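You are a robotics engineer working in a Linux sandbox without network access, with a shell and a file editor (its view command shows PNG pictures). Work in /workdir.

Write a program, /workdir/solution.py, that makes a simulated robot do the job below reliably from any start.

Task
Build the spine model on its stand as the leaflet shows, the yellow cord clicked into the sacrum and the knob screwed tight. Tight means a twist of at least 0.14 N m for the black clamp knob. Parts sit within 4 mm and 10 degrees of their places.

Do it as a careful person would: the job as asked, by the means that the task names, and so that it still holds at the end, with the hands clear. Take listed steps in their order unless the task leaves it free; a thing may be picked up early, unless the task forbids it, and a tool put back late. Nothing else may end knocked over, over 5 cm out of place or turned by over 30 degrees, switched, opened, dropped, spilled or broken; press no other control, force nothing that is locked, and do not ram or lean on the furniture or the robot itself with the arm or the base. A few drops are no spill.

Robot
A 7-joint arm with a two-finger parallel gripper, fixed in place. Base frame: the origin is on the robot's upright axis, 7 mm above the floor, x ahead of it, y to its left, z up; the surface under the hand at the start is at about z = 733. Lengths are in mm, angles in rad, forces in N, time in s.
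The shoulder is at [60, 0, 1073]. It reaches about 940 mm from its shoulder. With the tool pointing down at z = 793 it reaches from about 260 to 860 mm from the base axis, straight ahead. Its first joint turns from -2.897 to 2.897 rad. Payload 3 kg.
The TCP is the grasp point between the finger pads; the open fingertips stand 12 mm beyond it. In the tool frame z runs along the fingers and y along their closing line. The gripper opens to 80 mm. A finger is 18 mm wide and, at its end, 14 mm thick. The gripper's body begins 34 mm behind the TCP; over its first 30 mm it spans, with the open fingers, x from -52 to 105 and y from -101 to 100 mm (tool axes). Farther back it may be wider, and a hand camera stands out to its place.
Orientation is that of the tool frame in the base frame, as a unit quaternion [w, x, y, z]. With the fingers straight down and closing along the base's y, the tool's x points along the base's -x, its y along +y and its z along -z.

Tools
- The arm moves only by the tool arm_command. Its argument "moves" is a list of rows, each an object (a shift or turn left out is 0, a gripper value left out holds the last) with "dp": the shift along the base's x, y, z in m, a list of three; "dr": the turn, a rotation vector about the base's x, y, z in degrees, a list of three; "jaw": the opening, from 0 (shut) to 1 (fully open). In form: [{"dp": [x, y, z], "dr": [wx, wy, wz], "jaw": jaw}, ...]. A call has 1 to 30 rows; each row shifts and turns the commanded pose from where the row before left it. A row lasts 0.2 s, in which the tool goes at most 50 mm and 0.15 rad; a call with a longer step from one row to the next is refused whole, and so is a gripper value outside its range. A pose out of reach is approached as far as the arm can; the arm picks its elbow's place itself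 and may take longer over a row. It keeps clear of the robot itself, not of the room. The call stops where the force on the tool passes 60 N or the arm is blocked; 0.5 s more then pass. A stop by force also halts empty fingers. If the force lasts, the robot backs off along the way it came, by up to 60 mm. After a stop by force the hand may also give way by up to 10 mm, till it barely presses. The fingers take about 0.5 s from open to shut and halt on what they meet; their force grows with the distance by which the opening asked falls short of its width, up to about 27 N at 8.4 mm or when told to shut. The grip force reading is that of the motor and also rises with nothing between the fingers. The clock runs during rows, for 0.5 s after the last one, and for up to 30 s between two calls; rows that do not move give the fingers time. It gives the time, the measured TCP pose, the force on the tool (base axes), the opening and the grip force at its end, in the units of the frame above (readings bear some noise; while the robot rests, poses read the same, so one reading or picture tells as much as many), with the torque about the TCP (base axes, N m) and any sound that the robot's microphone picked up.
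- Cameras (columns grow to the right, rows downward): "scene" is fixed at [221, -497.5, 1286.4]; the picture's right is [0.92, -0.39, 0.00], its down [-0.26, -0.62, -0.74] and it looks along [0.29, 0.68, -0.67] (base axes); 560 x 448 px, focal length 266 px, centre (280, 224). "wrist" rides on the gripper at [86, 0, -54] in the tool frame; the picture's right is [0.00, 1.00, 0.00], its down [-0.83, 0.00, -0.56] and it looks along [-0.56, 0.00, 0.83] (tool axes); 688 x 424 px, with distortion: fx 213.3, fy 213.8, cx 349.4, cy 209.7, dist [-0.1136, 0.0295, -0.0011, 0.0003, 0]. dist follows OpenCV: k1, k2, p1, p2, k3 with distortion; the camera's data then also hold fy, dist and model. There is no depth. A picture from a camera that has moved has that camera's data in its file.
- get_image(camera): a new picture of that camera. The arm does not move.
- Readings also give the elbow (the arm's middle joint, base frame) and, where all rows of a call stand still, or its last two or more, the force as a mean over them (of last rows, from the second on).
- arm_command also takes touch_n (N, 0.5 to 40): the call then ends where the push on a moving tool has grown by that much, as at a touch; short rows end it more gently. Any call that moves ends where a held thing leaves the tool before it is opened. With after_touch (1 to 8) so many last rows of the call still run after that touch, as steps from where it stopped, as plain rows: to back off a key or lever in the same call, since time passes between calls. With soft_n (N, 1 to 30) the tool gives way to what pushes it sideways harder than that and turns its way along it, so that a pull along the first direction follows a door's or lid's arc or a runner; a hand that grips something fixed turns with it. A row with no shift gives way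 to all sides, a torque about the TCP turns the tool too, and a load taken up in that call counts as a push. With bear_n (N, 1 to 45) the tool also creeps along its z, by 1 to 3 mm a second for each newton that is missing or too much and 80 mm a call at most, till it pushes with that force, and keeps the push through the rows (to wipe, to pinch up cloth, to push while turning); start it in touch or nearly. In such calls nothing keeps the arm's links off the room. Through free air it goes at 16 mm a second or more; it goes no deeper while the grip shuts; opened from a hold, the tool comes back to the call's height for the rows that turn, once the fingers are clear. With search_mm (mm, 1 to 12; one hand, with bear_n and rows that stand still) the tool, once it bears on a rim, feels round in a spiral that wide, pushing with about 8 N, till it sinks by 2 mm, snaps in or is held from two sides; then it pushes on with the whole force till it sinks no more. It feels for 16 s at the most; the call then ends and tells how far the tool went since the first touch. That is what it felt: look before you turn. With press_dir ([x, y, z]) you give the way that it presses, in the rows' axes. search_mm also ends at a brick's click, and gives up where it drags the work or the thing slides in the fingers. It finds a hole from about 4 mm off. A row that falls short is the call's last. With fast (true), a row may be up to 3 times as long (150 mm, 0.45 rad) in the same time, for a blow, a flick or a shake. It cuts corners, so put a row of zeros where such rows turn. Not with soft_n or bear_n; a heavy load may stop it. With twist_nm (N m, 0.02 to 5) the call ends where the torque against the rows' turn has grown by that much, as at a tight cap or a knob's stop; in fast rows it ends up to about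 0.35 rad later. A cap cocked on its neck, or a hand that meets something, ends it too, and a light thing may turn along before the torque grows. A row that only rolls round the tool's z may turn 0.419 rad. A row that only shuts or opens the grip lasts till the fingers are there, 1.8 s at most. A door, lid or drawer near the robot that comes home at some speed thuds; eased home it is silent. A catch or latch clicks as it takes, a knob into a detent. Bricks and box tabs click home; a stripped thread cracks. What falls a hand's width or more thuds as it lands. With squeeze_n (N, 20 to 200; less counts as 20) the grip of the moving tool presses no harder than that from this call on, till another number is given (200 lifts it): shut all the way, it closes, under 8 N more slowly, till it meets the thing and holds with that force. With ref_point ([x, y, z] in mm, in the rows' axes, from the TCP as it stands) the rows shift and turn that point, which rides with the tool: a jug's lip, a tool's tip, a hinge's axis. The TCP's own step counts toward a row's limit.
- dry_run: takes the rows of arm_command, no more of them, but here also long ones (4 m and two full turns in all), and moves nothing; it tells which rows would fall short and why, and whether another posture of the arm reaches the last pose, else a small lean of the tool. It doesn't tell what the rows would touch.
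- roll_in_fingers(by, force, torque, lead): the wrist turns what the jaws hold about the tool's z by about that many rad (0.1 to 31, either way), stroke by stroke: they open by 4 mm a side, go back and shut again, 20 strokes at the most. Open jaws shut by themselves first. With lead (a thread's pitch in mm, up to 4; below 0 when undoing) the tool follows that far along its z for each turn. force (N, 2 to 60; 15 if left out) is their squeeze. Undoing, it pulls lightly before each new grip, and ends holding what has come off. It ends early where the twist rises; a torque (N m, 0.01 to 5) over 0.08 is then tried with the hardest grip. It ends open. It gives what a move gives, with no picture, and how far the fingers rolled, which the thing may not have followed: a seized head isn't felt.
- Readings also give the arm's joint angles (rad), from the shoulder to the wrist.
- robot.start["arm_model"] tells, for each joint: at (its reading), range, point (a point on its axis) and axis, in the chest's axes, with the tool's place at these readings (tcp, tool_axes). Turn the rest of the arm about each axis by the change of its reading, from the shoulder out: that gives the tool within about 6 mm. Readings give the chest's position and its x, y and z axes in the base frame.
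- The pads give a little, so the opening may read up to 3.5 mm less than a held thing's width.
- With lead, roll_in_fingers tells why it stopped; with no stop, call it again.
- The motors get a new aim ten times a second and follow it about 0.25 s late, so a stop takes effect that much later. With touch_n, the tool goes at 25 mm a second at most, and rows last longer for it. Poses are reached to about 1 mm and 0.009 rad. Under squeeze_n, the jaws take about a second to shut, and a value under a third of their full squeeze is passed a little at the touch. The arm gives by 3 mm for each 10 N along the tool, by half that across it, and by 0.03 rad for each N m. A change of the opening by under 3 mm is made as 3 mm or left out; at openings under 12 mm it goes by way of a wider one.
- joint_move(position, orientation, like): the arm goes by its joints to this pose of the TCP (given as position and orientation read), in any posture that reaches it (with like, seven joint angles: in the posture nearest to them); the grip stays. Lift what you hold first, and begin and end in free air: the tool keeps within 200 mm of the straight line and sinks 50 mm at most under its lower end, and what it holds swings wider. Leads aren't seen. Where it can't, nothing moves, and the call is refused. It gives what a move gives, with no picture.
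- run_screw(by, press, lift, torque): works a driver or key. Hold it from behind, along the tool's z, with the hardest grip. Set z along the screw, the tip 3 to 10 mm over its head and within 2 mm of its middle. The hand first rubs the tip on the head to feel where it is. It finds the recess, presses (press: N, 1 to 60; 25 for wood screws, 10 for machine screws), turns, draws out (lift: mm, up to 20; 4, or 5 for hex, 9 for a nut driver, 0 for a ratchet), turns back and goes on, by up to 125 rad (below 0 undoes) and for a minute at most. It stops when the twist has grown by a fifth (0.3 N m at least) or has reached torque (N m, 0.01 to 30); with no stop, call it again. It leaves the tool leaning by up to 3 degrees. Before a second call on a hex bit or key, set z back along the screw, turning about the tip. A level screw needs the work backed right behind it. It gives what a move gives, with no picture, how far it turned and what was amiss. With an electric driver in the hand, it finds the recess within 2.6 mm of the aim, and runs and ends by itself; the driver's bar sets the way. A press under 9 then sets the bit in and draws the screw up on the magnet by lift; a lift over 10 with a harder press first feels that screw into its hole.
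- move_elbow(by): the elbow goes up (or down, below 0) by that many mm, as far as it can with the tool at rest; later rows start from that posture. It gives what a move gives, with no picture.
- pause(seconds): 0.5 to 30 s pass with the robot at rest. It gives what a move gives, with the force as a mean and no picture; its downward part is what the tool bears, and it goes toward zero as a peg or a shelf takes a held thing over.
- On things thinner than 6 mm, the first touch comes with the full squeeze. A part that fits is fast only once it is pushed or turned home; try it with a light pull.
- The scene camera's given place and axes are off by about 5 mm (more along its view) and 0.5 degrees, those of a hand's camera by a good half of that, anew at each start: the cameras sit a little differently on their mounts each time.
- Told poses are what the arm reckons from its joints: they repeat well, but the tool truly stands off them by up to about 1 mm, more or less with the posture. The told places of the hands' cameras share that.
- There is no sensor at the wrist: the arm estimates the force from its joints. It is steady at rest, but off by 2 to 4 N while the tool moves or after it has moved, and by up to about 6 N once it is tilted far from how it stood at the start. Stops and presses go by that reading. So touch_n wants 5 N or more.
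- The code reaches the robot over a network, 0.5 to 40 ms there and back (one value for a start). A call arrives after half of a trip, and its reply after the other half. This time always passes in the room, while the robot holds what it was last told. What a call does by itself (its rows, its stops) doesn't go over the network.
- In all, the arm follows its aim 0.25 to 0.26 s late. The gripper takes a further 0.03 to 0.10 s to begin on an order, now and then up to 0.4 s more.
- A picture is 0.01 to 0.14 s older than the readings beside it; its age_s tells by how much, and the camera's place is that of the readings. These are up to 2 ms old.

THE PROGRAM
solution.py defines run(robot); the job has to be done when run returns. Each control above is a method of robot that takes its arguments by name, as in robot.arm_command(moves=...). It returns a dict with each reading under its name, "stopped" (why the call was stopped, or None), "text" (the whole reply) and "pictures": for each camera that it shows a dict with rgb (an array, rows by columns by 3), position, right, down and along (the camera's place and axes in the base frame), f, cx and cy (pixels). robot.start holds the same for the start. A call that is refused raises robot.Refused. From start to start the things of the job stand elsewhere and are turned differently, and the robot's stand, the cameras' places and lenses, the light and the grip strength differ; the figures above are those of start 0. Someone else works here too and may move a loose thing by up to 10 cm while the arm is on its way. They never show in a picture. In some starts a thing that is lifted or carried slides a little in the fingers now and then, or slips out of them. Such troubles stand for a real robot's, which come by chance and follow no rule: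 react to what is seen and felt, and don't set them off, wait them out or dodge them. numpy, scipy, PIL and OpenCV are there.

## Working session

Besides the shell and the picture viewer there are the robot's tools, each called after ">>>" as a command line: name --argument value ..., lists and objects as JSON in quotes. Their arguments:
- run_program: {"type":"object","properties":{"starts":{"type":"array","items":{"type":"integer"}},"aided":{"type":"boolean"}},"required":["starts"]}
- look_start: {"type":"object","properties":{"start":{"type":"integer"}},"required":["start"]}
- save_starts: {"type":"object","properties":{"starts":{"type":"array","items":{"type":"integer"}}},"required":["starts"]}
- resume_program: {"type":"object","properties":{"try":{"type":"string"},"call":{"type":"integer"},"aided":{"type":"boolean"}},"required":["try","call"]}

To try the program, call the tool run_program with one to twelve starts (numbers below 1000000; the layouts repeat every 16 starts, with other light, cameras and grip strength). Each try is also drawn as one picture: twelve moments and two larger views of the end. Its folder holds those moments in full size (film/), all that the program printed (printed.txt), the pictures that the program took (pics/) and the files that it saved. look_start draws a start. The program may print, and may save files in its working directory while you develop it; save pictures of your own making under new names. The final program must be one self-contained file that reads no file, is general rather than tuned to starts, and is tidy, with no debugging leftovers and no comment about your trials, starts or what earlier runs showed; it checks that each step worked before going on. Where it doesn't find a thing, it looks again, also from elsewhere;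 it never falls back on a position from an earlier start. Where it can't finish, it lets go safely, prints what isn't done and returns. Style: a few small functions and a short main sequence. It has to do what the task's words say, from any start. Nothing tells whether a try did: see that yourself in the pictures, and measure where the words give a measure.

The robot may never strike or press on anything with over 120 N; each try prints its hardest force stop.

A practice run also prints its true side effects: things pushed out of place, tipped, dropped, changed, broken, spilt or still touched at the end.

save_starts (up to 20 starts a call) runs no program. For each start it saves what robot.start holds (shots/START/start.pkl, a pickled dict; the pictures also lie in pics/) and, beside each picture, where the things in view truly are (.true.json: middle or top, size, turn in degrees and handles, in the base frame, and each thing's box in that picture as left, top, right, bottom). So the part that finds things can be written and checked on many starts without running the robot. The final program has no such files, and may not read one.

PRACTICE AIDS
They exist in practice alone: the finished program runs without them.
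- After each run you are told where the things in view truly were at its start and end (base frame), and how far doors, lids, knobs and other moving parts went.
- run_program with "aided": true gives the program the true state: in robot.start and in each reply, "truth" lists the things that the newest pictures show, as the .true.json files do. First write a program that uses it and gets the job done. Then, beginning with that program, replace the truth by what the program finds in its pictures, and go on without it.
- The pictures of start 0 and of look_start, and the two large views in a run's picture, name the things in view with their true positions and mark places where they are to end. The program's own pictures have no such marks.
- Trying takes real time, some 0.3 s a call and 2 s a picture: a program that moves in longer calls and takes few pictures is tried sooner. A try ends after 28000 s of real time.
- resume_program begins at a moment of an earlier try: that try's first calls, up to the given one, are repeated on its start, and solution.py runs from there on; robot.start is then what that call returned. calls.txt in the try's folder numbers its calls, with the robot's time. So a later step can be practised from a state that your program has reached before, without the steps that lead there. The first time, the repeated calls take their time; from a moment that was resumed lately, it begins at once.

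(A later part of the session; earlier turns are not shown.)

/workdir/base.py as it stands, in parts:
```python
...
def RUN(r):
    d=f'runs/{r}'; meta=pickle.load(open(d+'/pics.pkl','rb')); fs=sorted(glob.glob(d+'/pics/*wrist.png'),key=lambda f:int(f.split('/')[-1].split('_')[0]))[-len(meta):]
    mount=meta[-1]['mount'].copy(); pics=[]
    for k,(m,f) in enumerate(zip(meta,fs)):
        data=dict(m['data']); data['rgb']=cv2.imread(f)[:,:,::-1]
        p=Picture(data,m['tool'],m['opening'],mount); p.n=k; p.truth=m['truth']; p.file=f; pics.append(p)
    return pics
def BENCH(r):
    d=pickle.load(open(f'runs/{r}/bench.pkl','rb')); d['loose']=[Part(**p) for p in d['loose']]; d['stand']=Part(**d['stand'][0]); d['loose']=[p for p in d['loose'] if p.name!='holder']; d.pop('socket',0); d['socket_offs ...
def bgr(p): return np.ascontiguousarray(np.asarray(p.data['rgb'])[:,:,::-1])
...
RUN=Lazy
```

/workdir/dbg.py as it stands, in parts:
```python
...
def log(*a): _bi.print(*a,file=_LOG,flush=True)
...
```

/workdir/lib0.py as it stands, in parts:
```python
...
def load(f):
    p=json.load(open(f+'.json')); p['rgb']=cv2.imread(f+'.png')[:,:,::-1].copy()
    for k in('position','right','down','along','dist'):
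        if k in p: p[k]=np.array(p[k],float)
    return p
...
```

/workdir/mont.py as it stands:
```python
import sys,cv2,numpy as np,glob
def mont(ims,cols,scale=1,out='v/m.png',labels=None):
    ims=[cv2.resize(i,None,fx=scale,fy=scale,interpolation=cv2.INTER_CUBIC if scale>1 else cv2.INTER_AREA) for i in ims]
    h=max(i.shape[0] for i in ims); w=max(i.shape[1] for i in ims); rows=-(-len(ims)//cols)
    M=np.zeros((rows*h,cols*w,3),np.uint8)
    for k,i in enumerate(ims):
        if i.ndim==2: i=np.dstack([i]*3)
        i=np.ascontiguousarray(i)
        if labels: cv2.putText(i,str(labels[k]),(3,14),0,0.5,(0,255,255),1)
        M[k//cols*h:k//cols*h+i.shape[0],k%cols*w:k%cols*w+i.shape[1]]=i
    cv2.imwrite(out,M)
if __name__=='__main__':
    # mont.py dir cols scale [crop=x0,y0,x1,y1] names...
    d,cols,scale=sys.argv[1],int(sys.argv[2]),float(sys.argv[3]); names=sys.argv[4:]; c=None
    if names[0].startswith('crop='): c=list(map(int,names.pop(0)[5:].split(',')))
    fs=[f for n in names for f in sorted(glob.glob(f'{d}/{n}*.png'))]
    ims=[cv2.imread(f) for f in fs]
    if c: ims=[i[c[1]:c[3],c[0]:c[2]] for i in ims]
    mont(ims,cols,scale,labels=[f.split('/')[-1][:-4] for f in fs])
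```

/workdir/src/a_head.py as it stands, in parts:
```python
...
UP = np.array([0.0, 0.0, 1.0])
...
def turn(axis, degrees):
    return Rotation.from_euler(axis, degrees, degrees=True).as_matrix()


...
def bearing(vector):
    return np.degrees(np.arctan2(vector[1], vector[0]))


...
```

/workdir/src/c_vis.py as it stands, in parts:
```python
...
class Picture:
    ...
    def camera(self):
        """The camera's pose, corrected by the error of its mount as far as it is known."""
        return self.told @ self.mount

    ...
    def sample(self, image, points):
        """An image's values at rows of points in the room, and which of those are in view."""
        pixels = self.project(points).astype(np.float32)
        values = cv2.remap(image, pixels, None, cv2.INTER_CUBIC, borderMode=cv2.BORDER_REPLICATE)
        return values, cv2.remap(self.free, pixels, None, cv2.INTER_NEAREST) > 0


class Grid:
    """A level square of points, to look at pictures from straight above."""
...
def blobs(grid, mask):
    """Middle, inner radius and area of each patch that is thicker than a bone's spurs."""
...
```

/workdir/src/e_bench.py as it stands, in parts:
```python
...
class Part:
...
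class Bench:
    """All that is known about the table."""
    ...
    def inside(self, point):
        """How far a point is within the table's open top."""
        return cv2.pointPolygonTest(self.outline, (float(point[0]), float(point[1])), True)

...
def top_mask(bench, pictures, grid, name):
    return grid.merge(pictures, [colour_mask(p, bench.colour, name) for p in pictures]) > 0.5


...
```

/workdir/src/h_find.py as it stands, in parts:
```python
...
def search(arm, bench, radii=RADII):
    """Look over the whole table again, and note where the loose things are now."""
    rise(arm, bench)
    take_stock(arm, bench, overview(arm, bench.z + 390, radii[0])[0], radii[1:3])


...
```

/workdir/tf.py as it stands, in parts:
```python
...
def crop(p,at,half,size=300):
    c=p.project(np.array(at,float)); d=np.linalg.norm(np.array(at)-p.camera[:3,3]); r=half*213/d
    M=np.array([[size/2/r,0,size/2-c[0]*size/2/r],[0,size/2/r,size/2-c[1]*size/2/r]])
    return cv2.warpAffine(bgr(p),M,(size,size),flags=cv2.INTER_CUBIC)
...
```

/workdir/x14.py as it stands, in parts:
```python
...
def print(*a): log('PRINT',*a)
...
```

```bash
cd /workdir && cat base.py tf.py | head -70; grep -vE "^   >|pic " runs/026_start0/log.txt | sed -n 8,50p | cut -c1-230
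```

```text
import glob,sys,time,pickle,json
exec(''.join(open(f).read() for f in sorted(glob.glob('src/*.py'))))
from mont import mont
np.set_printoptions(precision=2,suppress=True,linewidth=220)
def START(n): return pickle.load(open(f'shots/{n}/start.pkl','rb'))
def RUN(r):
    d=f'runs/{r}'; meta=pickle.load(open(d+'/pics.pkl','rb')); fs=sorted(glob.glob(d+'/pics/*wrist.png'),key=lambda f:int(f.split('/')[-1].split('_')[0]))[-len(meta):]
    mount=meta[-1]['mount'].copy(); pics=[]
    for k,(m,f) in enumerate(zip(meta,fs)):
        data=dict(m['data']); data['rgb']=cv2.imread(f)[:,:,::-1]
        p=Picture(data,m['tool'],m['opening'],mount); p.n=k; p.truth=m['truth']; p.file=f; pics.append(p)
    return pics
def BENCH(r):
    d=pickle.load(open(f'runs/{r}/bench.pkl','rb')); d['loose']=[Part(**p) for p in d['loose']]; d['stand']=Part(**d['stand'][0]); d['loose']=[p for p in d['loose'] if p.name!='holder']; d.pop('socket',0); d['socket_offset']=np.array([0,28,50])*d['scale']; return Bench(**d)
def bgr(p): return np.ascontiguousarray(np.asarray(p.data['rgb'])[:,:,::-1])
def log(*a): print(*a)
class Lazy:
    "pictures of a run, loaded when asked for"
    def __init__(s,r):
        d=f'runs/{r}'; s.meta=pickle.load(open(d+'/pics.pkl','rb')); s.fs=sorted(glob.glob(d+'/pics/*wrist.png'),key=lambda f:int(f.split('/')[-1].split('_')[0]))[-len(s.meta):]; s.mount=s.meta[-1]['mount'].copy()
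    def __len__(s): return len(s.meta)
    def __getitem__(s,k):
        if isinstance(k,slice): return [s[i] for i in range(len(s))[k]]
        m=s.meta[k]; data=dict(m['data']); data['rgb']=cv2.imread(s.fs[k])[:,:,::-1]
        p=Picture(data,m['tool'],m['opening'],s.mount); p.n=k; p.truth=m['truth']; p.file=s.fs[k]; return p
RUN=Lazy
from base import *
import re
def crop(p,at,half,size=300):
    c=p.project(np.array(at,float)); d=np.linalg.norm(np.array(at)-p.camera[:3,3]); r=half*213/d
    M=np.array([[size/2/r,0,size/2-c[0]*size/2/r],[0,size/2/r,size/2-c[1]*size/2/r]])
    return cv2.warpAffine(bgr(p),M,(size,size),flags=cv2.INTER_CUBIC)
if __name__=='__main__':
    for r in sorted(glob.glob('runs/0[12]*')):
        try: meta=pickle.load(open(r+'/pics.pkl','rb'))
        except Exception: continue
        seen={}
        for k,m in enumerate(meta):
            for t in m.get('truth') or []:
                if t.get('tilt',0)>20 and t['centre'][2]<800 and 'leaf' not in t['name']: seen.setdefault((t['name'],t['tilt'],tuple(int(c) for c in t['centre'])),[]).append(k)
        sl=re.findall(r'the (.*) slipped',open(r+'/printed.txt').read())
        if seen or sl: print(r,sl,{k:(v[0],v[-1],len(v)) for k,v in seen.items()})
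DRAW [0. 0. 0.]
STEP 0 call 49
bore 0.019392211
look_at Part(name='sacrum', at=array([700.33,  89.44, 784.75]), yaw=np.float64(23.814165888007494), tilt=0.0) Part(name='sacrum', at=array([700.34,  89.43, 784.75]), yaw=np.float64(25.02370482368795), tilt=0.0)
shows sacrum 0.9780000030687078
grip sacrum 57.0 57.59676030994607 [-5.8  11.42 -2.35] -50
DROPPED sacrum [ 690.   97. 1153.] []
PRINT Trying again: the sacrum slipped out of the fingers.
TROUBLE the sacrum slipped out of the fingers
STEP 0 call 72
inspect sacrum
stand [-0.05 -0.12] -0.6 0.5
shows sacrum 0.0061643835616438354
line 6.681098186469654
knob 0.9722222222222222
parts ['cord', 'L2', 'sacr', 'L3', 'L4', 'T12', 'L1', 'L5', 'grey', 'grey', 'grey', 'grey', 'grey', 'red ', 'knob'] []
bore 0.0106242495
look_at Part(name='sacrum', at=array([625.72, -44.45, 784.75]), yaw=np.float64(-206.10650175184315), tilt=0.0) Part(name='sacrum', at=array([626.38, -42.92, 784.75]), yaw=np.float64(-206.26377830711857), tilt=0.0)
still sacrum [0. 0. 0.] 0.0
PRINT Trying again: the sacrum has been moved.
TROUBLE the sacrum has been moved
STEP 0 call 102
inspect sacrum
stand [ 1.23 -0.45] -0.4 0.49
shows sacrum 0.0059210526315789476
line 9.260923597695477
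knob 0.9861111111111112
parts ['cord', 'L2', 'sacr', 'L3', 'L4', 'T12', 'L1', 'L5', 'grey', 'grey', 'grey', 'grey', 'grey', 'red ', 'knob'] []
bore 0.010494707
look_at Part(name='sacrum', at=array([626.04, -44.59, 784.75]), yaw=np.float64(-206.4513648551196), tilt=0.0) Part(name='sacrum', at=array([626.52, -43.14, 784.75]), yaw=np.float64(-206.3422948872418), tilt=0.0)
still sacrum [0. 0. 0.] 0.0
PRINT Trying again: the sacrum has been moved.
TROUBLE the sacrum has been moved
STEP 0 call 134
inspect sacrum
stand [-1.24  0.01] 1.1 0.5
shows sacrum 0.006081081081081081
line 10.650853877571421
knob 0.9583333333333334
parts ['cord', 'L2', 'sacr', 'L3', 'L4', 'T12', 'L1', 'L5', 'grey', 'grey', 'grey', 'grey', 'grey', 'red ', 'knob'] []
bore 0.01062846
look_at Part(name='sacrum', at=array([625.46, -44.54, 784.75]), yaw=np.float64(-205.89850307961302), tilt=0.0) Part(name='sacrum', at=array([626.84, -43.27, 784.75]), yaw=np.float64(-206.45726015388576), tilt=0.0)
still sacrum [-0.05 -1.77  0.  ] 0.0
```

```bash
cd /workdir && cat > tq.py <<'E'
from tf import *
def lines(r,pat,back=1):
    "pictures taken just before log lines that match"
    out=[];last=[]
    for l in open(f'runs/{r}/log.txt'):
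        if l.startswith('   pic'): last.append(int(l.split()[1]))
        elif re.search(pat,l): out.append((last[-back:],l.strip()[:200]))
    return out
def tr(p,name): return [(t['centre'],t['yaw'],t['tilt']) for t in p.truth or [] if name in t['name']]
def STATE(r,call):
    d,m=pickle.load(open(f'runs/{r}/state{call}.pkl','rb')); d['loose']=[Part(**p) for p in d['loose']]; d['stand']=Part(**d['stand'][0]); return Bench(**d)
E
cat mont.py; python3 -c "
from tq import *
r='026_start0'; P=RUN(r); L=lines(r,'^still|^look_at'); 
for x in L[:6]: print(x, tr(P[x[0][0]],'sacr'))
mont([bgr(P[L[1][0][0]]),bgr(P[L[2][0][0]])])
"
```

```text
import sys,cv2,numpy as np,glob
def mont(ims,cols,scale=1,out='v/m.png',labels=None):
    ims=[cv2.resize(i,None,fx=scale,fy=scale,interpolation=cv2.INTER_CUBIC if scale>1 else cv2.INTER_AREA) for i in ims]
    h=max(i.shape[0] for i in ims); w=max(i.shape[1] for i in ims); rows=-(-len(ims)//cols)
    M=np.zeros((rows*h,cols*w,3),np.uint8)
    for k,i in enumerate(ims):
        if i.ndim==2: i=np.dstack([i]*3)
        i=np.ascontiguousarray(i)
        if labels: cv2.putText(i,str(labels[k]),(3,14),0,0.5,(0,255,255),1)
        M[k//cols*h:k//cols*h+i.shape[0],k%cols*w:k%cols*w+i.shape[1]]=i
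    cv2.imwrite(out,M)
if __name__=='__main__':
    # mont.py dir cols scale [crop=x0,y0,x1,y1] names...
    d,cols,scale=sys.argv[1],int(sys.argv[2]),float(sys.argv[3]); names=sys.argv[4:]; c=None
    if names[0].startswith('crop='): c=list(map(int,names.pop(0)[5:].split(',')))
    fs=[f for n in names for f in sorted(glob.glob(f'{d}/{n}*.png'))]
    ims=[cv2.imread(f) for f in fs]
    if c: ims=[i[c[1]:c[3],c[0]:c[2]] for i in ims]
    mont(ims,cols,scale,labels=[f.split('/')[-1][:-4] for f in fs])
([16], "look_at Part(name='sacrum', at=array([700.33,  89.44, 784.75]), yaw=np.float64(23.814165888007494), tilt=0.0) Part(name='sacrum', at=array([700.34,  89.43, 784.75]), yaw=np.float64(25.02370482368795),") [([695.0, 102.0, 758.0], 25.0, 0)]
([31], "look_at Part(name='sacrum', at=array([625.72, -44.45, 784.75]), yaw=np.float64(-206.10650175184315), tilt=0.0) Part(name='sacrum', at=array([626.38, -42.92, 784.75]), yaw=np.float64(-206.2637783071185") []
([32], 'still sacrum [0. 0. 0.] 0.0') []
([44], "look_at Part(name='sacrum', at=array([626.04, -44.59, 784.75]), yaw=np.float64(-206.4513648551196), tilt=0.0) Part(name='sacrum', at=array([626.52, -43.14, 784.75]), yaw=np.float64(-206.3422948872418)") []
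([45], 'still sacrum [0. 0. 0.] 0.0') []
([57], "look_at Part(name='sacrum', at=array([625.46, -44.54, 784.75]), yaw=np.float64(-205.89850307961302), tilt=0.0) Part(name='sacrum', at=array([626.84, -43.27, 784.75]), yaw=np.float64(-206.4572601538857") []Traceback (most recent call last):
  File "<string>", line 5, in <module>
    mont([bgr(P[L[1][0][0]]),bgr(P[L[2][0][0]])])
    ~~~~^^^^^^^^^^^^^^^^^^^^^^^^^^^^^^^^^^^^^^^^^
TypeError: mont() missing 1 required positional argument: 'cols'
```

```bash
cd /workdir && python3 -c "
from tq import *
ims=[]
for r in ('026_start0','026_start5','026_start10'):
    P=RUN(r); L=lines(r,'^look_at Part.name=.sacrum.*Part'); 
    for x in (L[0],L[1]):
        at=eval(re.findall(r'array\((\[.*?\])',x[1])[0]); ims.append(crop(P[x[0][0]],at,75,300)); 
    ims.append(crop(P[x[0][0]+1],at,90,300))
    print(r,len(L),tr(P[x[0][0]],'sacr'))
mont(ims,3)
"
```

```text
026_start0 9 []
026_start5 2 []
026_start10 2 [([287.0, 254.0, 765.0], -149.0, 180)]
```

View /workdir/v/m.png

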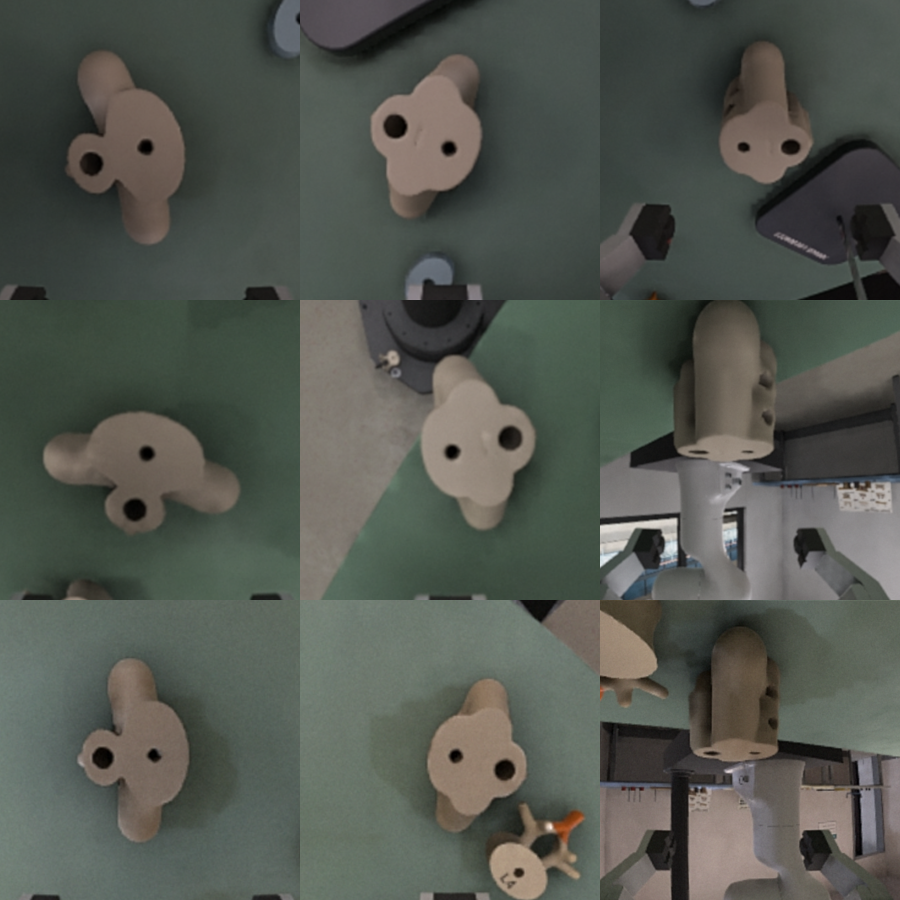

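```bash
cd /workdir && python3 tf.py 2>&1 | grep -v 026_ | cut -c1-330
```

```text
runs/016_start10 ['grey disc', 'grey disc'] {('grey spinal disc', 180, (685, 270, 746)): (105, 105, 1)}
runs/016_start2 ['L3'] {}
runs/016_start3 ['L5', 'grey disc'] {('grey spinal disc', 180, (717, 6, 744)): (105, 113, 9)}
runs/016_start6 ['L4', 'grey disc'] {('grey spinal disc', 180, (796, 127, 745)): (110, 120, 11)}
runs/016_start8 ['L5'] {}
runs/018_start5 [] {('model sacrum', 90, (551, 147, 770)): (9, 17, 9)}
runs/019_start5 [] {('model sacrum', 21, (641, -325, 794)): (0, 0, 1)}
runs/020_start5 [] {('model sacrum', 90, (551, 147, 770)): (0, 38, 39), ('black clamp knob', 87, (528, -438, 756)): (3, 38, 36), ('purple tipped vertebra', 176, (706, 108, 755)): (24, 38, 13)}
runs/024_start2 ['cord'] {('yellow spinal cord rod', 90, (688, -4, 750)): (29, 320, 292)}
runs/024_start8 ['grey disc', 'L2'] {('blue tipped vertebra', 176, (700, 112, 756)): (130, 138, 9), ('blue tipped vertebra', 176, (701, 112, 756)): (139, 139, 1)}
```

```bash
cd /workdir && grep -vE "^   >|pic |^stand|^inspect|^STEP|PRINT" runs/026_start5/log.txt | awk '/DROPPED/{n=0} {n++; if(n<16) print}' | sed -n 16,200p | sed -e 's/Part(name=//g; s/np.float64//g; s/array//g' | cut -c1-250
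```

```text
line 0.0
knob 0.8194444444444444
parts ['cord', 'sacr', 'L2', 'L1', 'L4', 'L3', 'L5', 'grey', 'grey', 'grey', 'grey', 'grey', 'red ', 'knob'] []
bore 0.018421909
look_at 'sacrum', at=([ 301.91, -291.88,  794.37]), yaw=(-37.387886247112746), tilt=0.0) 'sacrum', at=([ 302.55, -290.8 ,  794.37]), yaw=(-37.392076496005444), tilt=0.0)
shows sacrum 0.9128641085484996
grip sacrum 59.5 59.903942660393824 [ 6.51 11.88 -2.77] -50
feed sacrum -2.2 [1.5, 0.4, -1.3] False
model [ True] [-0.45  1.05  0.28  1.23  0.44  1.46 -2.36] 4.7066497802734375
feed sacrum 129.4 [2.1, 0.4, -3.2] True
feed sacrum 1.2 [-2.3, -2.9, -3.7] False
real  [ True] [-0.45  1.08  0.3   1.16  0.4   1.51 -2.37] gap 1.4
DROPPED cord [ 628. -232. 1349.] [('model sa', [713, -40, 784], 114, 180), ('yellow s', [628, -166, 763], 25, 98)]
TROUBLE the cord slipped out of the fingers
shows cord 0.0032846715328467154
line 151.60929308939217
knob 0.8055555555555556
parts ['L2', 'L1', 'L4', 'L3', 'L5', 'grey', 'grey', 'grey', 'grey', 'grey', 'red ', 'knob'] []
line 151.78277216370242
knob 0.8055555555555556
parts ['L2', 'L1', 'L4', 'L3', 'L5', 'grey', 'grey', 'grey', 'grey', 'grey', 'red ', 'knob'] []
line 151.77366849223716
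knob 0.9861111111111112
parts ['L2', 'L1', 'L4', 'L3', 'L5', 'grey', 'grey', 'grey', 'grey', 'grey', 'red ', 'knob'] []
line 154.4028626634696
knob 0.7361111111111112
parts ['cord', 'L2', 'L1', 'L4', 'L3', 'L5', 'grey', 'grey', 'grey', 'grey', 'grey', 'red ', 'knob'] []
DROPPED grey disc [ 566. -143. 1144.] [('model sa', [713, -40, 784], 114, 180), ('yellow s', [628, -165, 762], 25, 98)]
TROUBLE the grey disc slipped out of the fingers
shows grey disc 0.0061643835616438354
line 152.92216683161286
knob 0.9027777777777778
parts ['cord', 'L1', 'L4', 'L3', 'L5', 'grey', 'grey', 'grey', 'grey', 'grey', 'red ', 'knob'] ['vertebra', at=([ 627.38, -226.  ,  769.15]), yaw=0.0, tilt=0.0)]
bore 0.09415708
look_at 'grey disc', at=([ 619.16, -371.04,  752.33]), yaw=(110.37181846092453), tilt=0.0) 'grey disc', at=([ 620.98, -370.25,  752.33]), yaw=(107.03368630530271), tilt=0.0)
still grey disc [-0.07  0.74  0.  ] 0.9305555555555556
grip grey disc 49.0 49.814857580748544 [-0.    0.12  4.17] 0
feed grey disc -0.6 [-1.8, 0.5, -1.6] False
model [ True] [-0.15  0.56  0.07  2.01  2.18  0.4  -2.56] 10.542545318603516
feed grey disc -0.1 [-2.0, -0.5, 0.8] False
real  [ True] [-0.1   0.56  0.02  2.02  2.2   0.42 -2.56] gap 5.2
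seated grey disc
DROPPED L5 [ 673.  407. 1149.] [('model sa', [713, -40, 784], 114, 180), ('red tipp', [737, 482, 783], -46, 90), ('yellow s', [628, -165, 762], 25, 98)]
TROUBLE the L5 slipped out of the fingers
shows L5 0.005844155844155844
line 156.95642726054007
knob 0.8194444444444444
parts ['cord', 'L1', 'L4', 'L3', 'grey', 'grey', 'grey', 'grey', 'red ', 'knob'] ['vertebra', at=([ 627.33, -225.05,  769.15]), yaw=0.0, tilt=0.0), 'vertebra', at=([734.89, 480.67, 769.15]), yaw=0.0, tilt=0.0)]
letters 0.8365489
look_at 'L1', at=([751.74, 154.25, 769.15]), yaw=(262.48701991063217), tilt=0.0) 'L1', at=([752.61, 154.88, 769.15]), yaw=(265.63151956930653), tilt=0.0)
letters 0.7724395
look_at 'L4', at=([476.97, 194.58, 769.15]), yaw=(41.86006165990058), tilt=0.0) 'L4', at=([477.69, 194.38, 769.15]), yaw=(41.49294140840608), tilt=0.0)
letters 0.8220107
look_at 'L3', at=([710.43, 300.92, 769.15]), yaw=(213.52535058766935), tilt=0.0) 'L3', at=([711.39, 300.92, 769.15]), yaw=(212.0267972957691), tilt=0.0)
line 159.70597142662405
knob 0.875
parts ['cord', 'L2', 'L1', 'L4', 'L3', 'grey', 'grey', 'grey', 'grey', 'red ', 'knob'] ['vertebra', at=([733.62, 477.56, 769.15]), yaw=0.0, tilt=0.0)]
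DROPPED knob [ 606. -227. 1141.] [('model sa', [713, -40, 784], 114, 180), ('red tipp', [737, 483, 783], -46, 90), ('yellow s', [633, -152, 761], 18, 98)]
TROUBLE the knob slipped out of the fingers
shows knob 0.00625
line 164.03325419214875
knob 0.5833333333333334
knob 0.6388888888888888
parts ['cord', 'L2', 'L1', 'L4', 'L3', 'grey', 'grey', 'grey', 'grey', 'red ', 'knob'] ['vertebra', at=([734.  , 482.2 , 769.15]), yaw=0.0, tilt=0.0)]
knob 0.6666666666666666
bore 0.99210405
look_at 'knob', at=([ 616.41, -182.13,  760.74]), yaw=0.0, tilt=0.0) 'knob', at=([ 616.67, -181.71,  760.74]), yaw=0.0, tilt=0.0)
still knob [ 0.29 -0.24  0.  ] 0.5694444444444444
TROUBLE the fingers met something beside the knob
shows knob 0.006081081081081081
line 170.7546029634602
parts ['cord', 'L2', 'L1', 'L4', 'L3', 'grey', 'grey', 'grey', 'grey', 'red '] ['vertebra', at=([733.4 , 481.  , 769.15]), yaw=0.0, tilt=0.0)]
```

```bash
cd /workdir && cat >> tq.py <<'E'
def best_view(P,at,k0,k1):
    def sc(k):
        m=P.meta[k]; c=np.array(m['data']['position']); v=np.array(at)-c; d=np.linalg.norm(v); v=v/d
        return (v@np.array(m['data']['along'])>0.75)*(v@np.array(m['data']['down'])<0.3)*(-v[2])**3/d
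    return max(range(k0,min(k1,len(P))),key=sc)
E
python3 -c "
from tq import *
ims=[]
def show(r,pat,at,half,n=80):
    P=RUN(r); k=lines(r,pat)[0][0][0]+1; k=best_view(P,at,k,k+n); ims.append(crop(P[k],at,half,300)); print(r,pat,k)
show('026_start5','DROPPED cord',[628,-166,763],150)
show('026_start5','DROPPED L5',[737,482,783],70,200)
show('026_start5','DROPPED knob',[616,-181,751],60)
show('026_start10','DROPPED cord',[568,142,746],150,400)
show('026_start10','DROPPED knob',[453,253,754],70)
show('026_start10','DROPPED knob',[75,-89,748],60)
mont(ims,3)
"; grep -vE "^   >|pic |^stand|^inspect|^STEP|PRINT|^parts|^knob|^shows" runs/026_start10/log.txt | sed -n '/DROPPED cord/,/FAILED cord/p' | sed -e 's/Part(name=//g; s/np.float64//g; s/array//g' | cut -c1-200 | awk 'NR<8 || (NR>16 && NR<60)'
```

```text
026_start5 DROPPED cord 87
026_start5 DROPPED L5 452
026_start5 DROPPED knob 785
026_start10 DROPPED cord 765
026_start10 DROPPED knob 869
026_start10 DROPPED knob 794
DROPPED cord [ 654.   10. 1290.] []
TROUBLE the cord slipped out of the fingers
line 207.19047881582912
lying cord 0.9998066661890744 9.828921128674068
look_at 'cord', at=([585.95,   7.43, 747.3 ]), yaw=(-87.91170362399664), tilt=-90) 'cord', at=([579.5 ,   6.62, 746.98]), yaw=(272.0), tilt=-90)
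TROUBLE the cord is out of reach
line 210.18292492777738
look_at 'cord', at=([584.37,   7.07, 747.3 ]), yaw=(-88.05101809326847), tilt=-90) 'cord', at=([579.87,   6.6 , 746.98]), yaw=(272.0), tilt=-90)
TROUBLE the cord is out of reach
line 207.18645535580976
lying cord 0.9998066661890739 9.80671620932501
look_at 'cord', at=([583.34,   6.92, 747.3 ]), yaw=(-88.04757245234255), tilt=-90) 'cord', at=([578.9 ,   6.75, 746.98]), yaw=(272.0), tilt=-90)
TROUBLE the cord is out of reach
line 207.18850294851865
lying cord 1.0041244338749604 9.676628564510624
look_at 'cord', at=([585.57,   7.13, 747.3 ]), yaw=(-87.98333047637853), tilt=-90) 'cord', at=([364.41,  -1.02, 746.98]), yaw=(452.0), tilt=-90)
grip cord 7.8 9.360632434255672 [  8.68   5.01 -21.31] 0
feed cord 0.1 [-3.0, -2.2, -1.5] False
TROUBLE the cord slipped out of the fingers
line 208.92488628978612
lying cord 1.0004920577035958 9.938112489558474
look_at 'cord', at=([ 289.68, -112.88,  747.3 ]), yaw=(73.99593619436754), tilt=-90) 'cord', at=([ 288.27, -114.37,  746.98]), yaw=(74.5), tilt=-90)
grip cord 7.8 9.360632434255672 [  9.81   5.66 -22.84] 12
feed cord -0.6 [-4.1, -1.4, -1.1] False
line 209.71835940412944
TROUBLE the cord did not click in
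line 209.75888251158904
lying cord 1.005509327284011 9.999263896677874
look_at 'cord', at=([ 270.86, -109.45,  747.3 ]), yaw=(73.78541486491062), tilt=-90) 'cord', at=([ 267.97, -110.08,  746.98]), yaw=(434.0), tilt=-90)
grip cord 7.8 9.36063243425567 [ 11.02   6.36 -24.14] 22
TROUBLE the cord slipped out of the fingers
FAILED cord the cord could not be fitted
```

View /workdir/v/m.png

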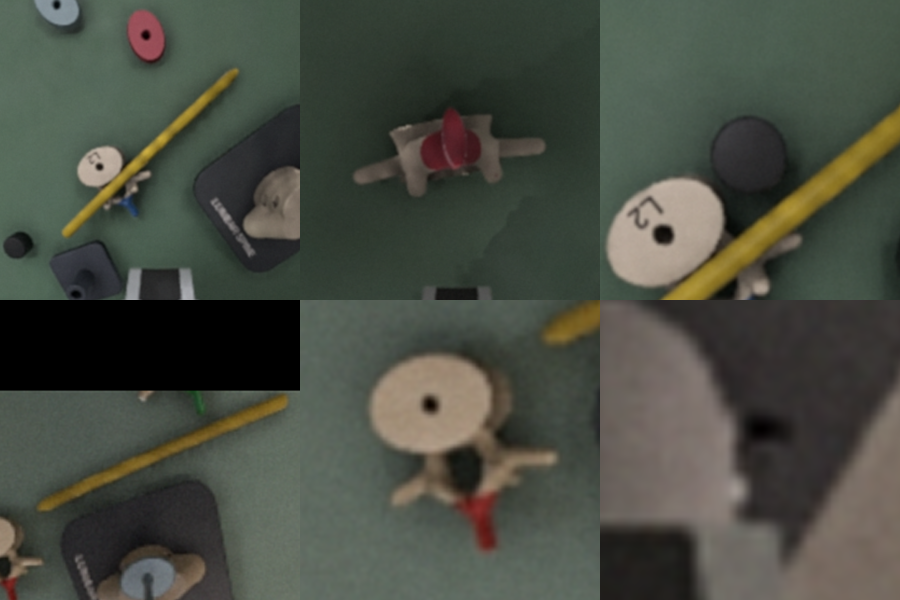

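```bash
cd /workdir && python3 -c "
from tq import *
r='026_start10'; P=RUN(r); L=lines(r,'^look_at Part.name=.cord.*Part.*tilt=-90'); ims=[]
for x in (L[0],L[-3],L[-2],L[-1]):
    p=P[x[0][0]]; t=tr(p,'cord'); print(x[0],t); c=np.array(t[0][0]); 
    m=re.findall(r'yaw=np.float64\((.*?)\)',x[1]); yaw=float(m[0])
    g=Grid([0,0,0],130,0.25).points[440:600]@turn('z',yaw+90).T+c
    ims.append(p.sample(bgr(p),g)[0])
mont(ims,1)
"; grep -vE "pic |^stand|^inspect|^STEP|PRINT|^parts|^knob|^shows" runs/026_start10/log.txt | sed -n '/^grip cord 7.8 9.360632434255672 \[  8.68/,/TROUBLE/p' | cut -c1-190
```

```text
[559] []
grip cord 7.8 9.360632434255672 [  8.68   5.01 -21.31] 0
   > 1348 2182.7 (2332) [384.7, 0.2, 816.9] F [0.3, -1.9, 1.6] Mz 0.01 w 7.8 q [ 0.01  0.02 -0.01  2.95  0.01  0.17 -0.04] 
   > 1349 2184.8 (2334) [385.0, 0.1, 1079.8] F [-0.1, -1.3, 0.3] Mz -0.04 w 7.8 q [ 0.03 -0.73 -0.02  2.71 -0.02  1.16 -0.02] 
   > 1350 2188.2 (2337) [453.6, 112.1, 1264.3] F [-2.6, -3.0, -1.4] Mz 0.57 w 7.8 q [ 0.7  -0.81 -0.03  2.73 -1.74  1.18 -1.19] 
   > 1351 2190.1 (2338) [452.8, 112.7, 1019.7] F [-2.1, -2.3, -0.4] Mz 0.68 w 7.8 q [ 0.68 -0.24  0.06  2.9  -1.89  1.4  -0.46] 
   > 1352 2190.8 (2339) [452.5, 111.9, 1002.9] F [-1.3, 0.4, -0.1] Mz 0.38 w 7.8 q [ 0.67 -0.18  0.07  2.89 -1.9   1.41 -0.4 ] 
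   > 1353 2191.6 (2339) [451.9, 113.2, 1003.1] F [-3.1, -1.2, -0.6] Mz 0.51 w 7.8 q [ 0.68 -0.18  0.07  2.89 -1.89  1.41 -0.4 ] 
   > 1354 2192.2 (2340) [452.9, 112.8, 1003.1] F [-2.7, -0.3, -1.2] Mz 0.42 w 7.8 q [ 0.67 -0.18  0.07  2.89 -1.9   1.41 -0.4 ] 
   > 1355 2192.9 (2340) [452.0, 113.4, 1003.1] F [-2.2, -0.7, -1.4] Mz 0.39 w 7.8 q [ 0.68 -0.18  0.07  2.89 -1.89  1.41 -0.4 ] 
   > 1356 2193.7 (2341) [452.9, 112.7, 1003.0] F [-2.8, -1.2, -0.9] Mz 0.49 w 7.8 q [ 0.67 -0.18  0.07  2.89 -1.9   1.41 -0.4 ] 
   > 1357 2194.4 (2342) [452.1, 113.2, 1003.0] F [-2.5, -1.3, -2.0] Mz 0.52 w 7.8 q [ 0.68 -0.18  0.07  2.89 -1.89  1.41 -0.4 ] 
   > 1358 2197.1 (2344) [452.4, 113.0, 988.1] F [-3.0, -2.2, -1.5] Mz 0.83 w 7.8 q [ 0.68 -0.12  0.07  2.88 -1.9   1.43 -0.36] 
feed cord 0.1 [-3.0, -2.2, -1.5] False
   > 1359 2199.0 (2345) [452.5, 113.1, 975.5] F [-2.9, -0.9, -2.0] Mz 0.75 w 7.8 q [ 0.68 -0.07  0.07  2.87 -1.9   1.45 -0.32] 
   > 1360 2200.2 (2346) [452.5, 113.0, 975.6] F [-1.3, -0.3, -1.6] Mz 0.56 w 15.9 q [ 0.68 -0.07  0.07  2.87 -1.9   1.45 -0.31] {'heard': 'thud'}
   > 1361 2201.5 (2347) [459.0, 109.7, 974.8] F [-2.7, -1.1, -0.3] Mz 0.53 w 15.9 q [ 0.66 -0.06  0.07  2.86 -1.92  1.44 -0.31] 
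   > 1362 2202.4 (2348) [459.0, 109.7, 974.8] F [-2.9, -1.0, -0.2] Mz 0.53 w 0.0 q [ 0.66 -0.06  0.07  2.86 -1.92  1.44 -0.31] 
   > 1363 2203.7 (2349) [459.0, 109.7, 972.1] F [-3.0, -0.8, -0.5] Mz 0.48 w 0.0 q [ 0.66 -0.04  0.07  2.85 -1.92  1.45 -0.3 ] 
   > 1364 2205.0 (2350) [459.2, 109.7, 969.3] F [-3.2, -0.1, -1.3] Mz 0.45 w 0.0 q [ 0.66 -0.04  0.07  2.85 -1.93  1.45 -0.29] 
   > 1365 2206.3 (2350) [458.9, 109.7, 965.8] F [-2.1, -1.4, -1.0] Mz 0.54 w 0.0 q [ 0.66 -0.02  0.07  2.85 -1.93  1.46 -0.28] 
   > 1366 2207.6 (2351) [459.2, 110.0, 962.0] F [-3.7, -2.1, -0.5] Mz 0.69 w 0.0 q [ 0.66 -0.01  0.07  2.85 -1.93  1.46 -0.27] 
   > 1367 2208.9 (2352) [459.2, 110.0, 958.9] F [-1.2, -1.2, -2.2] Mz 0.38 w 0.0 q [ 0.66  0.01  0.07  2.84 -1.93  1.47 -0.27] 
   > 1368 2210.2 (2352) [459.3, 110.2, 956.1] F [-2.4, -2.0, -1.3] Mz 0.55 w 0.0 q [ 0.66  0.02  0.07  2.84 -1.93  1.47 -0.26] 
   > 1369 2211.5 (2353) [459.2, 109.8, 953.1] F [-2.3, -1.2, 0.0] Mz 0.43 w 0.0 q [ 0.66  0.03  0.07  2.84 -1.93  1.48 -0.25] 
   > 1370 2212.8 (2354) [459.3, 110.0, 949.8] F [-3.5, -1.5, -1.1] Mz 0.58 w 0.0 q [ 0.66  0.04  0.07  2.83 -1.93  1.48 -0.24] 
   > 1371 2214.1 (2354) [459.3, 109.8, 946.9] F [-3.4, -2.3, 0.0] Mz 0.6 w 0.0 q [ 0.66  0.06  0.07  2.83 -1.93  1.48 -0.23] 
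   > 1372 2217.6 (2356) [458.8, 110.1, 1019.7] F [-3.5, 0.6, -2.7] Mz 0.23 w 0.0 q [ 0.65 -0.23  0.07  2.89 -1.91  1.38 -0.45] 
TROUBLE the cord slipped out of the fingersTraceback (most recent call last):
  File "<string>", line 5, in <module>
    p=P[x[0][0]]; t=tr(p,'cord'); print(x[0],t); c=np.array(t[0][0]);
                                                            ~^^^
IndexError: list index out of range
```

View /workdir/v/m.png

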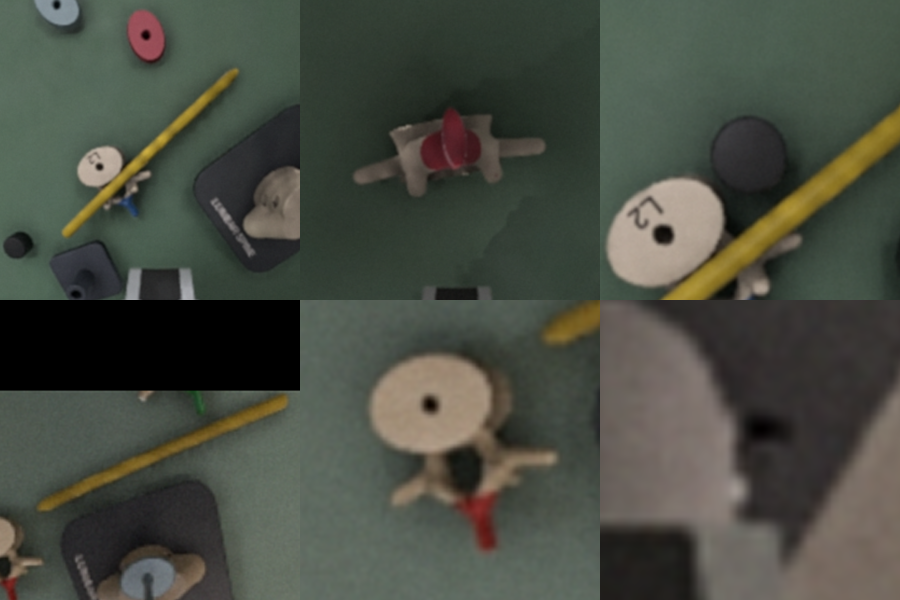

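```bash
cd /workdir && ls runs/026_start10/pics | sed 's/.*_//' | sort | uniq -c; python3 -c "
from tq import *
r='026_start10'; P=RUN(r); L=lines(r,'^look_at Part.name=.cord.*Part.*tilt=-90'); ims=[]
for x in (L[0],L[-3],L[-2],L[-1]):
    p=P[x[0][0]]; at=np.array(eval(re.findall(r'array\((\[.*?\])',x[1])[1])); 
    m=re.findall(r'yaw=np.float64\((.*?)\)',x[1]); yaw=float(m[1]); c=at-turn('z',yaw)@[0,108,0]
    g=Grid([0,0,0],130,0.25).points[440:600]@turn('z',yaw+90).T+c
    ims.append(p.sample(bgr(p),g)[0])
k=lines(r,'^grip cord 7.8')[0][0][0]+1
ims.append(cv2.resize(bgr(P[k])[:,290:410].transpose(1,0,2),None,fx=2.4,fy=2.4)[64:224])
mont(ims,1)
"; grep -n "STEP" runs/026_start10/log.txt | sed -n 8,22p | tr '\n' ' '; du -sh runs; df -h . | tail -1
```

```text
      1 scene.json
      1 scene.png
   1401 wrist.json
   1401 wrist.png
1442:STEP 1 call 1155 1475:STEP 1 call 1179 1512:STEP 1 call 1205 1549:STEP 1 call 1231 1586:STEP 1 call 1257 1623:STEP 1 call 1283 1660:STEP 1 call 1309 1737:STEP 1 call 1372 1842:STEP 1 call 1460 1898:STEP 1 call 1502 1930:STEP 1 call 1526 1988:STEP 1 call 1573 2064:STEP 2 call 1630 2095:STEP 2 call 1653 2146:STEP 2 call 1691 3.3G	runs
/dev/vda        252G  4.8G   77G   6% /
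```

View /workdir/v/m.png

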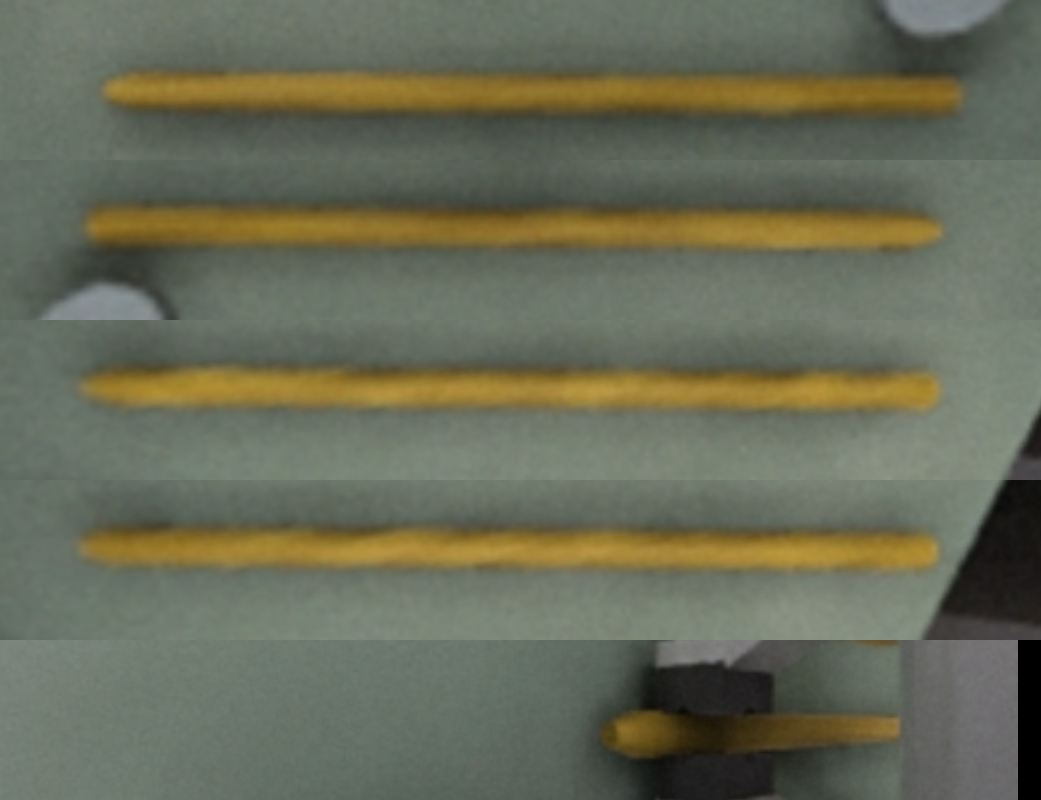

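```bash
cd /workdir && python3 -c "
from tq import *
r='026_start10'; P=RUN(r); x=lines(r,'^cord \[',3)[0]; print(x); at=np.array([float(v) for v in re.findall(r'\[(.*?)\]',x[1])[1].split()]); ims=[]
for k in x[0]:
    p=P[k]; side=turn('z',bearing(at-p.camera[:3,3])-90)[:,0]
    g=Grid([0,0,0],30,0.2).points; g=at+g[...,:1]*side-(g[...,1:2]+15)*UP
    ims.append(p.sample(bgr(p),g)[0])
r='020_start5'; P=RUN(r)
for at,h in (([551,147,770],80),([528,-438,756],40),([706,108,755],70)):
    k=best_view(P,at,24 if h==70 else 3,39); ims.append(crop(P[k],at,h,301))
mont(ims,3)
"
```

```text
([542, 543, 544], 'cord [721.   -36.   968.82] [720.97 -33.18 969.57] [0.12 0.29] 0.8985507246376812')<string>:3: SyntaxWarning: invalid escape sequence '\['
```

View /workdir/v/m.png

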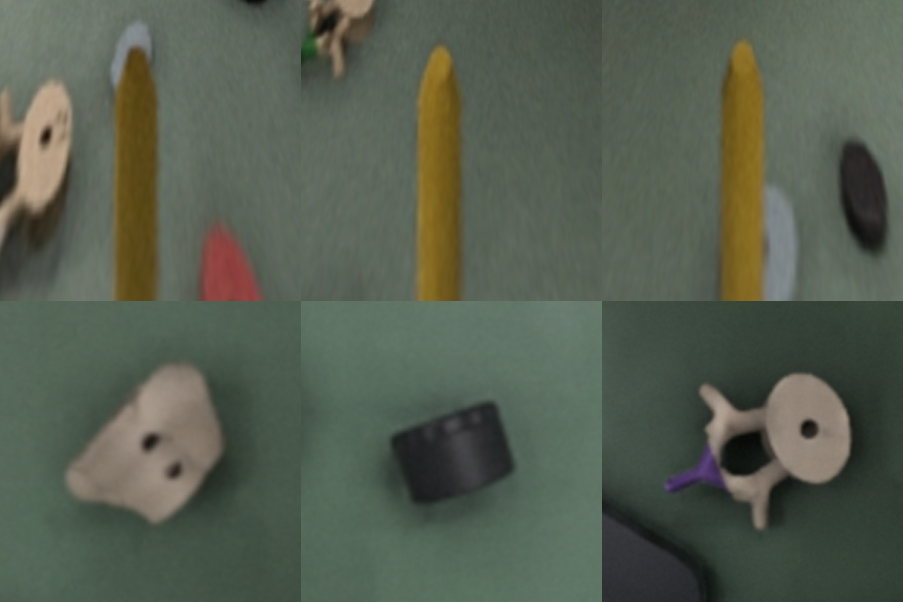

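```bash
cd /workdir && grep -vE "^   >|^stand|^inspect|PRINT|^knob|^line" runs/026_start10/log.txt | sed -n '/DROPPED sacrum/,$p' | sed -e 's/Part(name=//g; s/np.float64//g; s/array//g' | cut -c1-230 | awk '/pic/{p=$2; next} {print p, $0}' | head -12;  grep -vE "^   >|^stand|^inspect|PRINT|^knob|^line" runs/026_start10/log.txt | sed -n '/DROPPED L5/,$p' | sed -e 's/Part(name=//g; s/np.float64//g; s/array//g' | cut -c1-230 | awk '/pic/{p=$2; next} {print p, $0}' | sed -n 8,20p
```

```text
 DROPPED sacrum [ 442.  245. 1136.] [('model sa', [287, 254, 765], -149, 180)]
 TROUBLE the sacrum slipped out of the fingers
 STEP 0 call 69
23 shows sacrum 0.005844155844155844
30 parts ['cord', 'L2', 'L3', 'T12', 'L4', 'T12', 'L5', 'L1', 'grey', 'grey', 'grey', 'grey', 'grey', 'red ', 'knob'] []
37 parts ['cord', 'L2', 'L3', 'L3', 'L4', 'T12', 'L5', 'T12', 'grey', 'grey', 'grey', 'grey', 'grey', 'red ', 'knob'] []
44 parts ['cord', 'L2', 'L3', 'L3', 'L4', 'T12', 'L5', 'L1', 'grey', 'grey', 'grey', 'grey', 'grey', 'red ', 'knob'] []
51 parts ['cord', 'L2', 'L3', 'L4', 'T12', 'L5', 'L1', 'grey', 'grey', 'grey', 'grey', 'grey', 'red ', 'knob'] ['vertebra', at=([285.33, 251.33, 766.64]), yaw=0.0, tilt=0.0)]
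58 parts ['cord', 'L2', 'L3', 'T12', 'L4', 'T12', 'L5', 'L1', 'grey', 'grey', 'grey', 'grey', 'grey', 'red ', 'knob'] []
65 parts ['cord', 'L2', 'L3', 'T12', 'L4', 'T12', 'L5', 'L1', 'grey', 'grey', 'grey', 'grey', 'grey', 'red ', 'knob'] []
72 parts ['cord', 'L2', 'L3', 'T12', 'L4', 'T12', 'L5', 'L1', 'grey', 'grey', 'grey', 'grey', 'grey', 'red ', 'knob'] []
79 parts ['cord', 'L2', 'L3', 'T12', 'L4', 'T12', 'L5', 'L1', 'grey', 'grey', 'grey', 'grey', 'grey', 'red ', 'knob'] []
700 still L5 [-0.48  0.49  0.  ] 1.0
700 grip L5 48.3 49.79856455024018 [-0.    0.09 -0.54] 0
701 TROUBLE the L5 slipped out of the fingers
701 STEP 2 call 1691
705 shows L5 0.005844155844155844
712 parts ['cord', 'L2', 'L3', 'L5', 'L4', 'T12', 'L1', 'grey', 'grey', 'grey', 'grey', 'red ', 'knob'] []
713 letters 1.0017378
713 look_at 'L5', at=([472.31, 262.88, 766.64]), yaw=(117.569474726341), tilt=0.0) 'L5', at=([472.78, 263.5 , 742.3 ]), yaw=(298.1899435955818), tilt=-180)
713 TROUBLE the L5 is out of reach
713 STEP 2 call 1718
717 shows L5 0.006
724 parts ['cord', 'L2', 'L3', 'L5', 'L4', 'T12', 'L1', 'grey', 'grey', 'grey', 'grey', 'red ', 'knob'] []
725 letters 0.9968516
```

```bash
cd /workdir && cat > tr1.py <<'E'
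from tq import *
for r,sel in (('026_start10',(0,1,4,5,6)),('026_start0',(0,1)),('026_start5',(0,1,40,41)),('026_start13',(0,1)),('024_start2',(0,)),('024_start8',(0,)),('024_start3',(0,)),('024_start7',(0,))):
    P=RUN(r); b=BENCH(r); L=lines(r,'^parts',7) or [(list(range(6)),'')]
    for i in sel:
        ps=[P[k] for k in L[i][0]]
        grid=Grid([550,0,b.z+24],950,2.0)
        print(r,i,sorted([(int(a/b.scale**2),round(float(ra/b.scale),1)) for at,ra,a in blobs(grid,top_mask(b,ps,grid,'bone')) if b.inside(at)>8],reverse=True))
E
python3 tr1.py
```

```text
026_start10 0 [(3693, 22.3), (1844, 20.3), (1620, 18.4), (1497, 17.2), (1424, 18.1), (1374, 17.2), (1086, 16.3)]
026_start10 1 [(2752, 23.5), (1775, 19.7), (1693, 18.1), (1492, 17.6), (1447, 18.3), (1378, 17.2), (1109, 15.4)]
026_start10 4 [(1757, 19.7), (1488, 18.3), (1488, 17.2), (1442, 17.2), (1419, 18.1), (1369, 17.2), (1091, 17.2), (168, 10.7)]
026_start10 5 [(2561, 20.2), (1871, 19.7), (1538, 19.1), (1511, 18.4), (1465, 18.3), (1451, 17.2), (1186, 17.1), (963, 13.7), (314, 10.7), (310, 10.7), (200, 10.7), (173, 10.7)]
026_start10 6 [(2574, 25.8), (1816, 19.7), (1625, 18.3), (1556, 19.1), (1456, 18.1), (1369, 17.6), (1113, 17.2)]
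026_start0 0 [(4242, 26.6), (1864, 21.4), (1856, 20.2), (1555, 18.7), (1516, 18.2), (1355, 17.7), (1241, 17.0), (305, 9.9)]
026_start0 1 [(3968, 24.5), (2080, 20.2), (1833, 21.0), (1527, 18.7), (1441, 18.2), (1343, 14.3), (1261, 16.9), (340, 10.1), (168, 9.9), (144, 9.9)]
026_start5 0 [(4834, 31.0), (2404, 20.9), (1962, 20.5), (1828, 22.8), (1723, 19.6), (1582, 18.8), (1307, 18.0), (669, 10.8), (434, 10.8), (405, 11.4), (333, 9.5), (307, 9.5), (300, 9.5), (267, 9.5), (246, 9.5)]
026_start5 1 [(3896, 26.9), (2658, 21.3), (1984, 19.9), (1839, 21.3), (1763, 20.2), (1618, 19.0), (409, 10.8), (383, 10.8), (362, 10.2), (307, 9.5), (249, 9.5), (246, 9.5), (242, 9.5)]
026_start5 40 [(2060, 18.8), (1745, 19.0), (1734, 20.2), (1618, 20.6), (1488, 18.0), (916, 14.5), (738, 12.8), (380, 9.7), (347, 9.5), (307, 9.7), (242, 9.5), (242, 9.5), (184, 9.5)]
026_start5 41 [(2861, 25.5), (1850, 19.6), (1825, 21.0), (1723, 20.2), (1550, 18.7), (807, 13.9), (709, 12.2), (651, 13.3), (430, 11.6), (398, 11.1), (336, 10.2), (300, 9.5), (246, 9.5), (108, 9.5), (39, 9.5), (36, 9.5)]
026_start13 0 [(3086, 22.2), (1651, 17.7), (1434, 17.6), (1409, 17.0), (1255, 17.5), (1064, 16.1), (1047, 15.7)]
026_start13 1 [(1562, 17.7), (1451, 16.5), (1362, 16.6), (1208, 16.6), (1021, 16.1), (915, 15.0)]
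024_start2 0 [(3420, 20.2), (2007, 19.6), (1463, 17.6), (1409, 17.6), (1246, 16.8), (1200, 16.7), (1169, 16.7), (193, 9.8), (34, 9.8)]
024_start8 0 [(4164, 26.6), (3112, 26.2), (1802, 19.4), (1681, 18.4), (1627, 18.4), (1468, 18.3), (1314, 18.3), (304, 10.2), (279, 10.2)]
024_start3 0 [(4561, 27.9), (2247, 20.6), (1660, 17.7), (1636, 18.6), (1613, 18.6), (1535, 18.2), (1458, 18.2), (303, 9.9)]
024_start7 0 [(3834, 24.8), (1808, 19.6), (1569, 18.5), (1535, 18.3), (1473, 18.6), (1449, 18.3), (1258, 16.7), (463, 10.4), (289, 9.2), (266, 9.2), (235, 9.2), (150, 9.2), (85, 9.2), (44, 9.2)]
```

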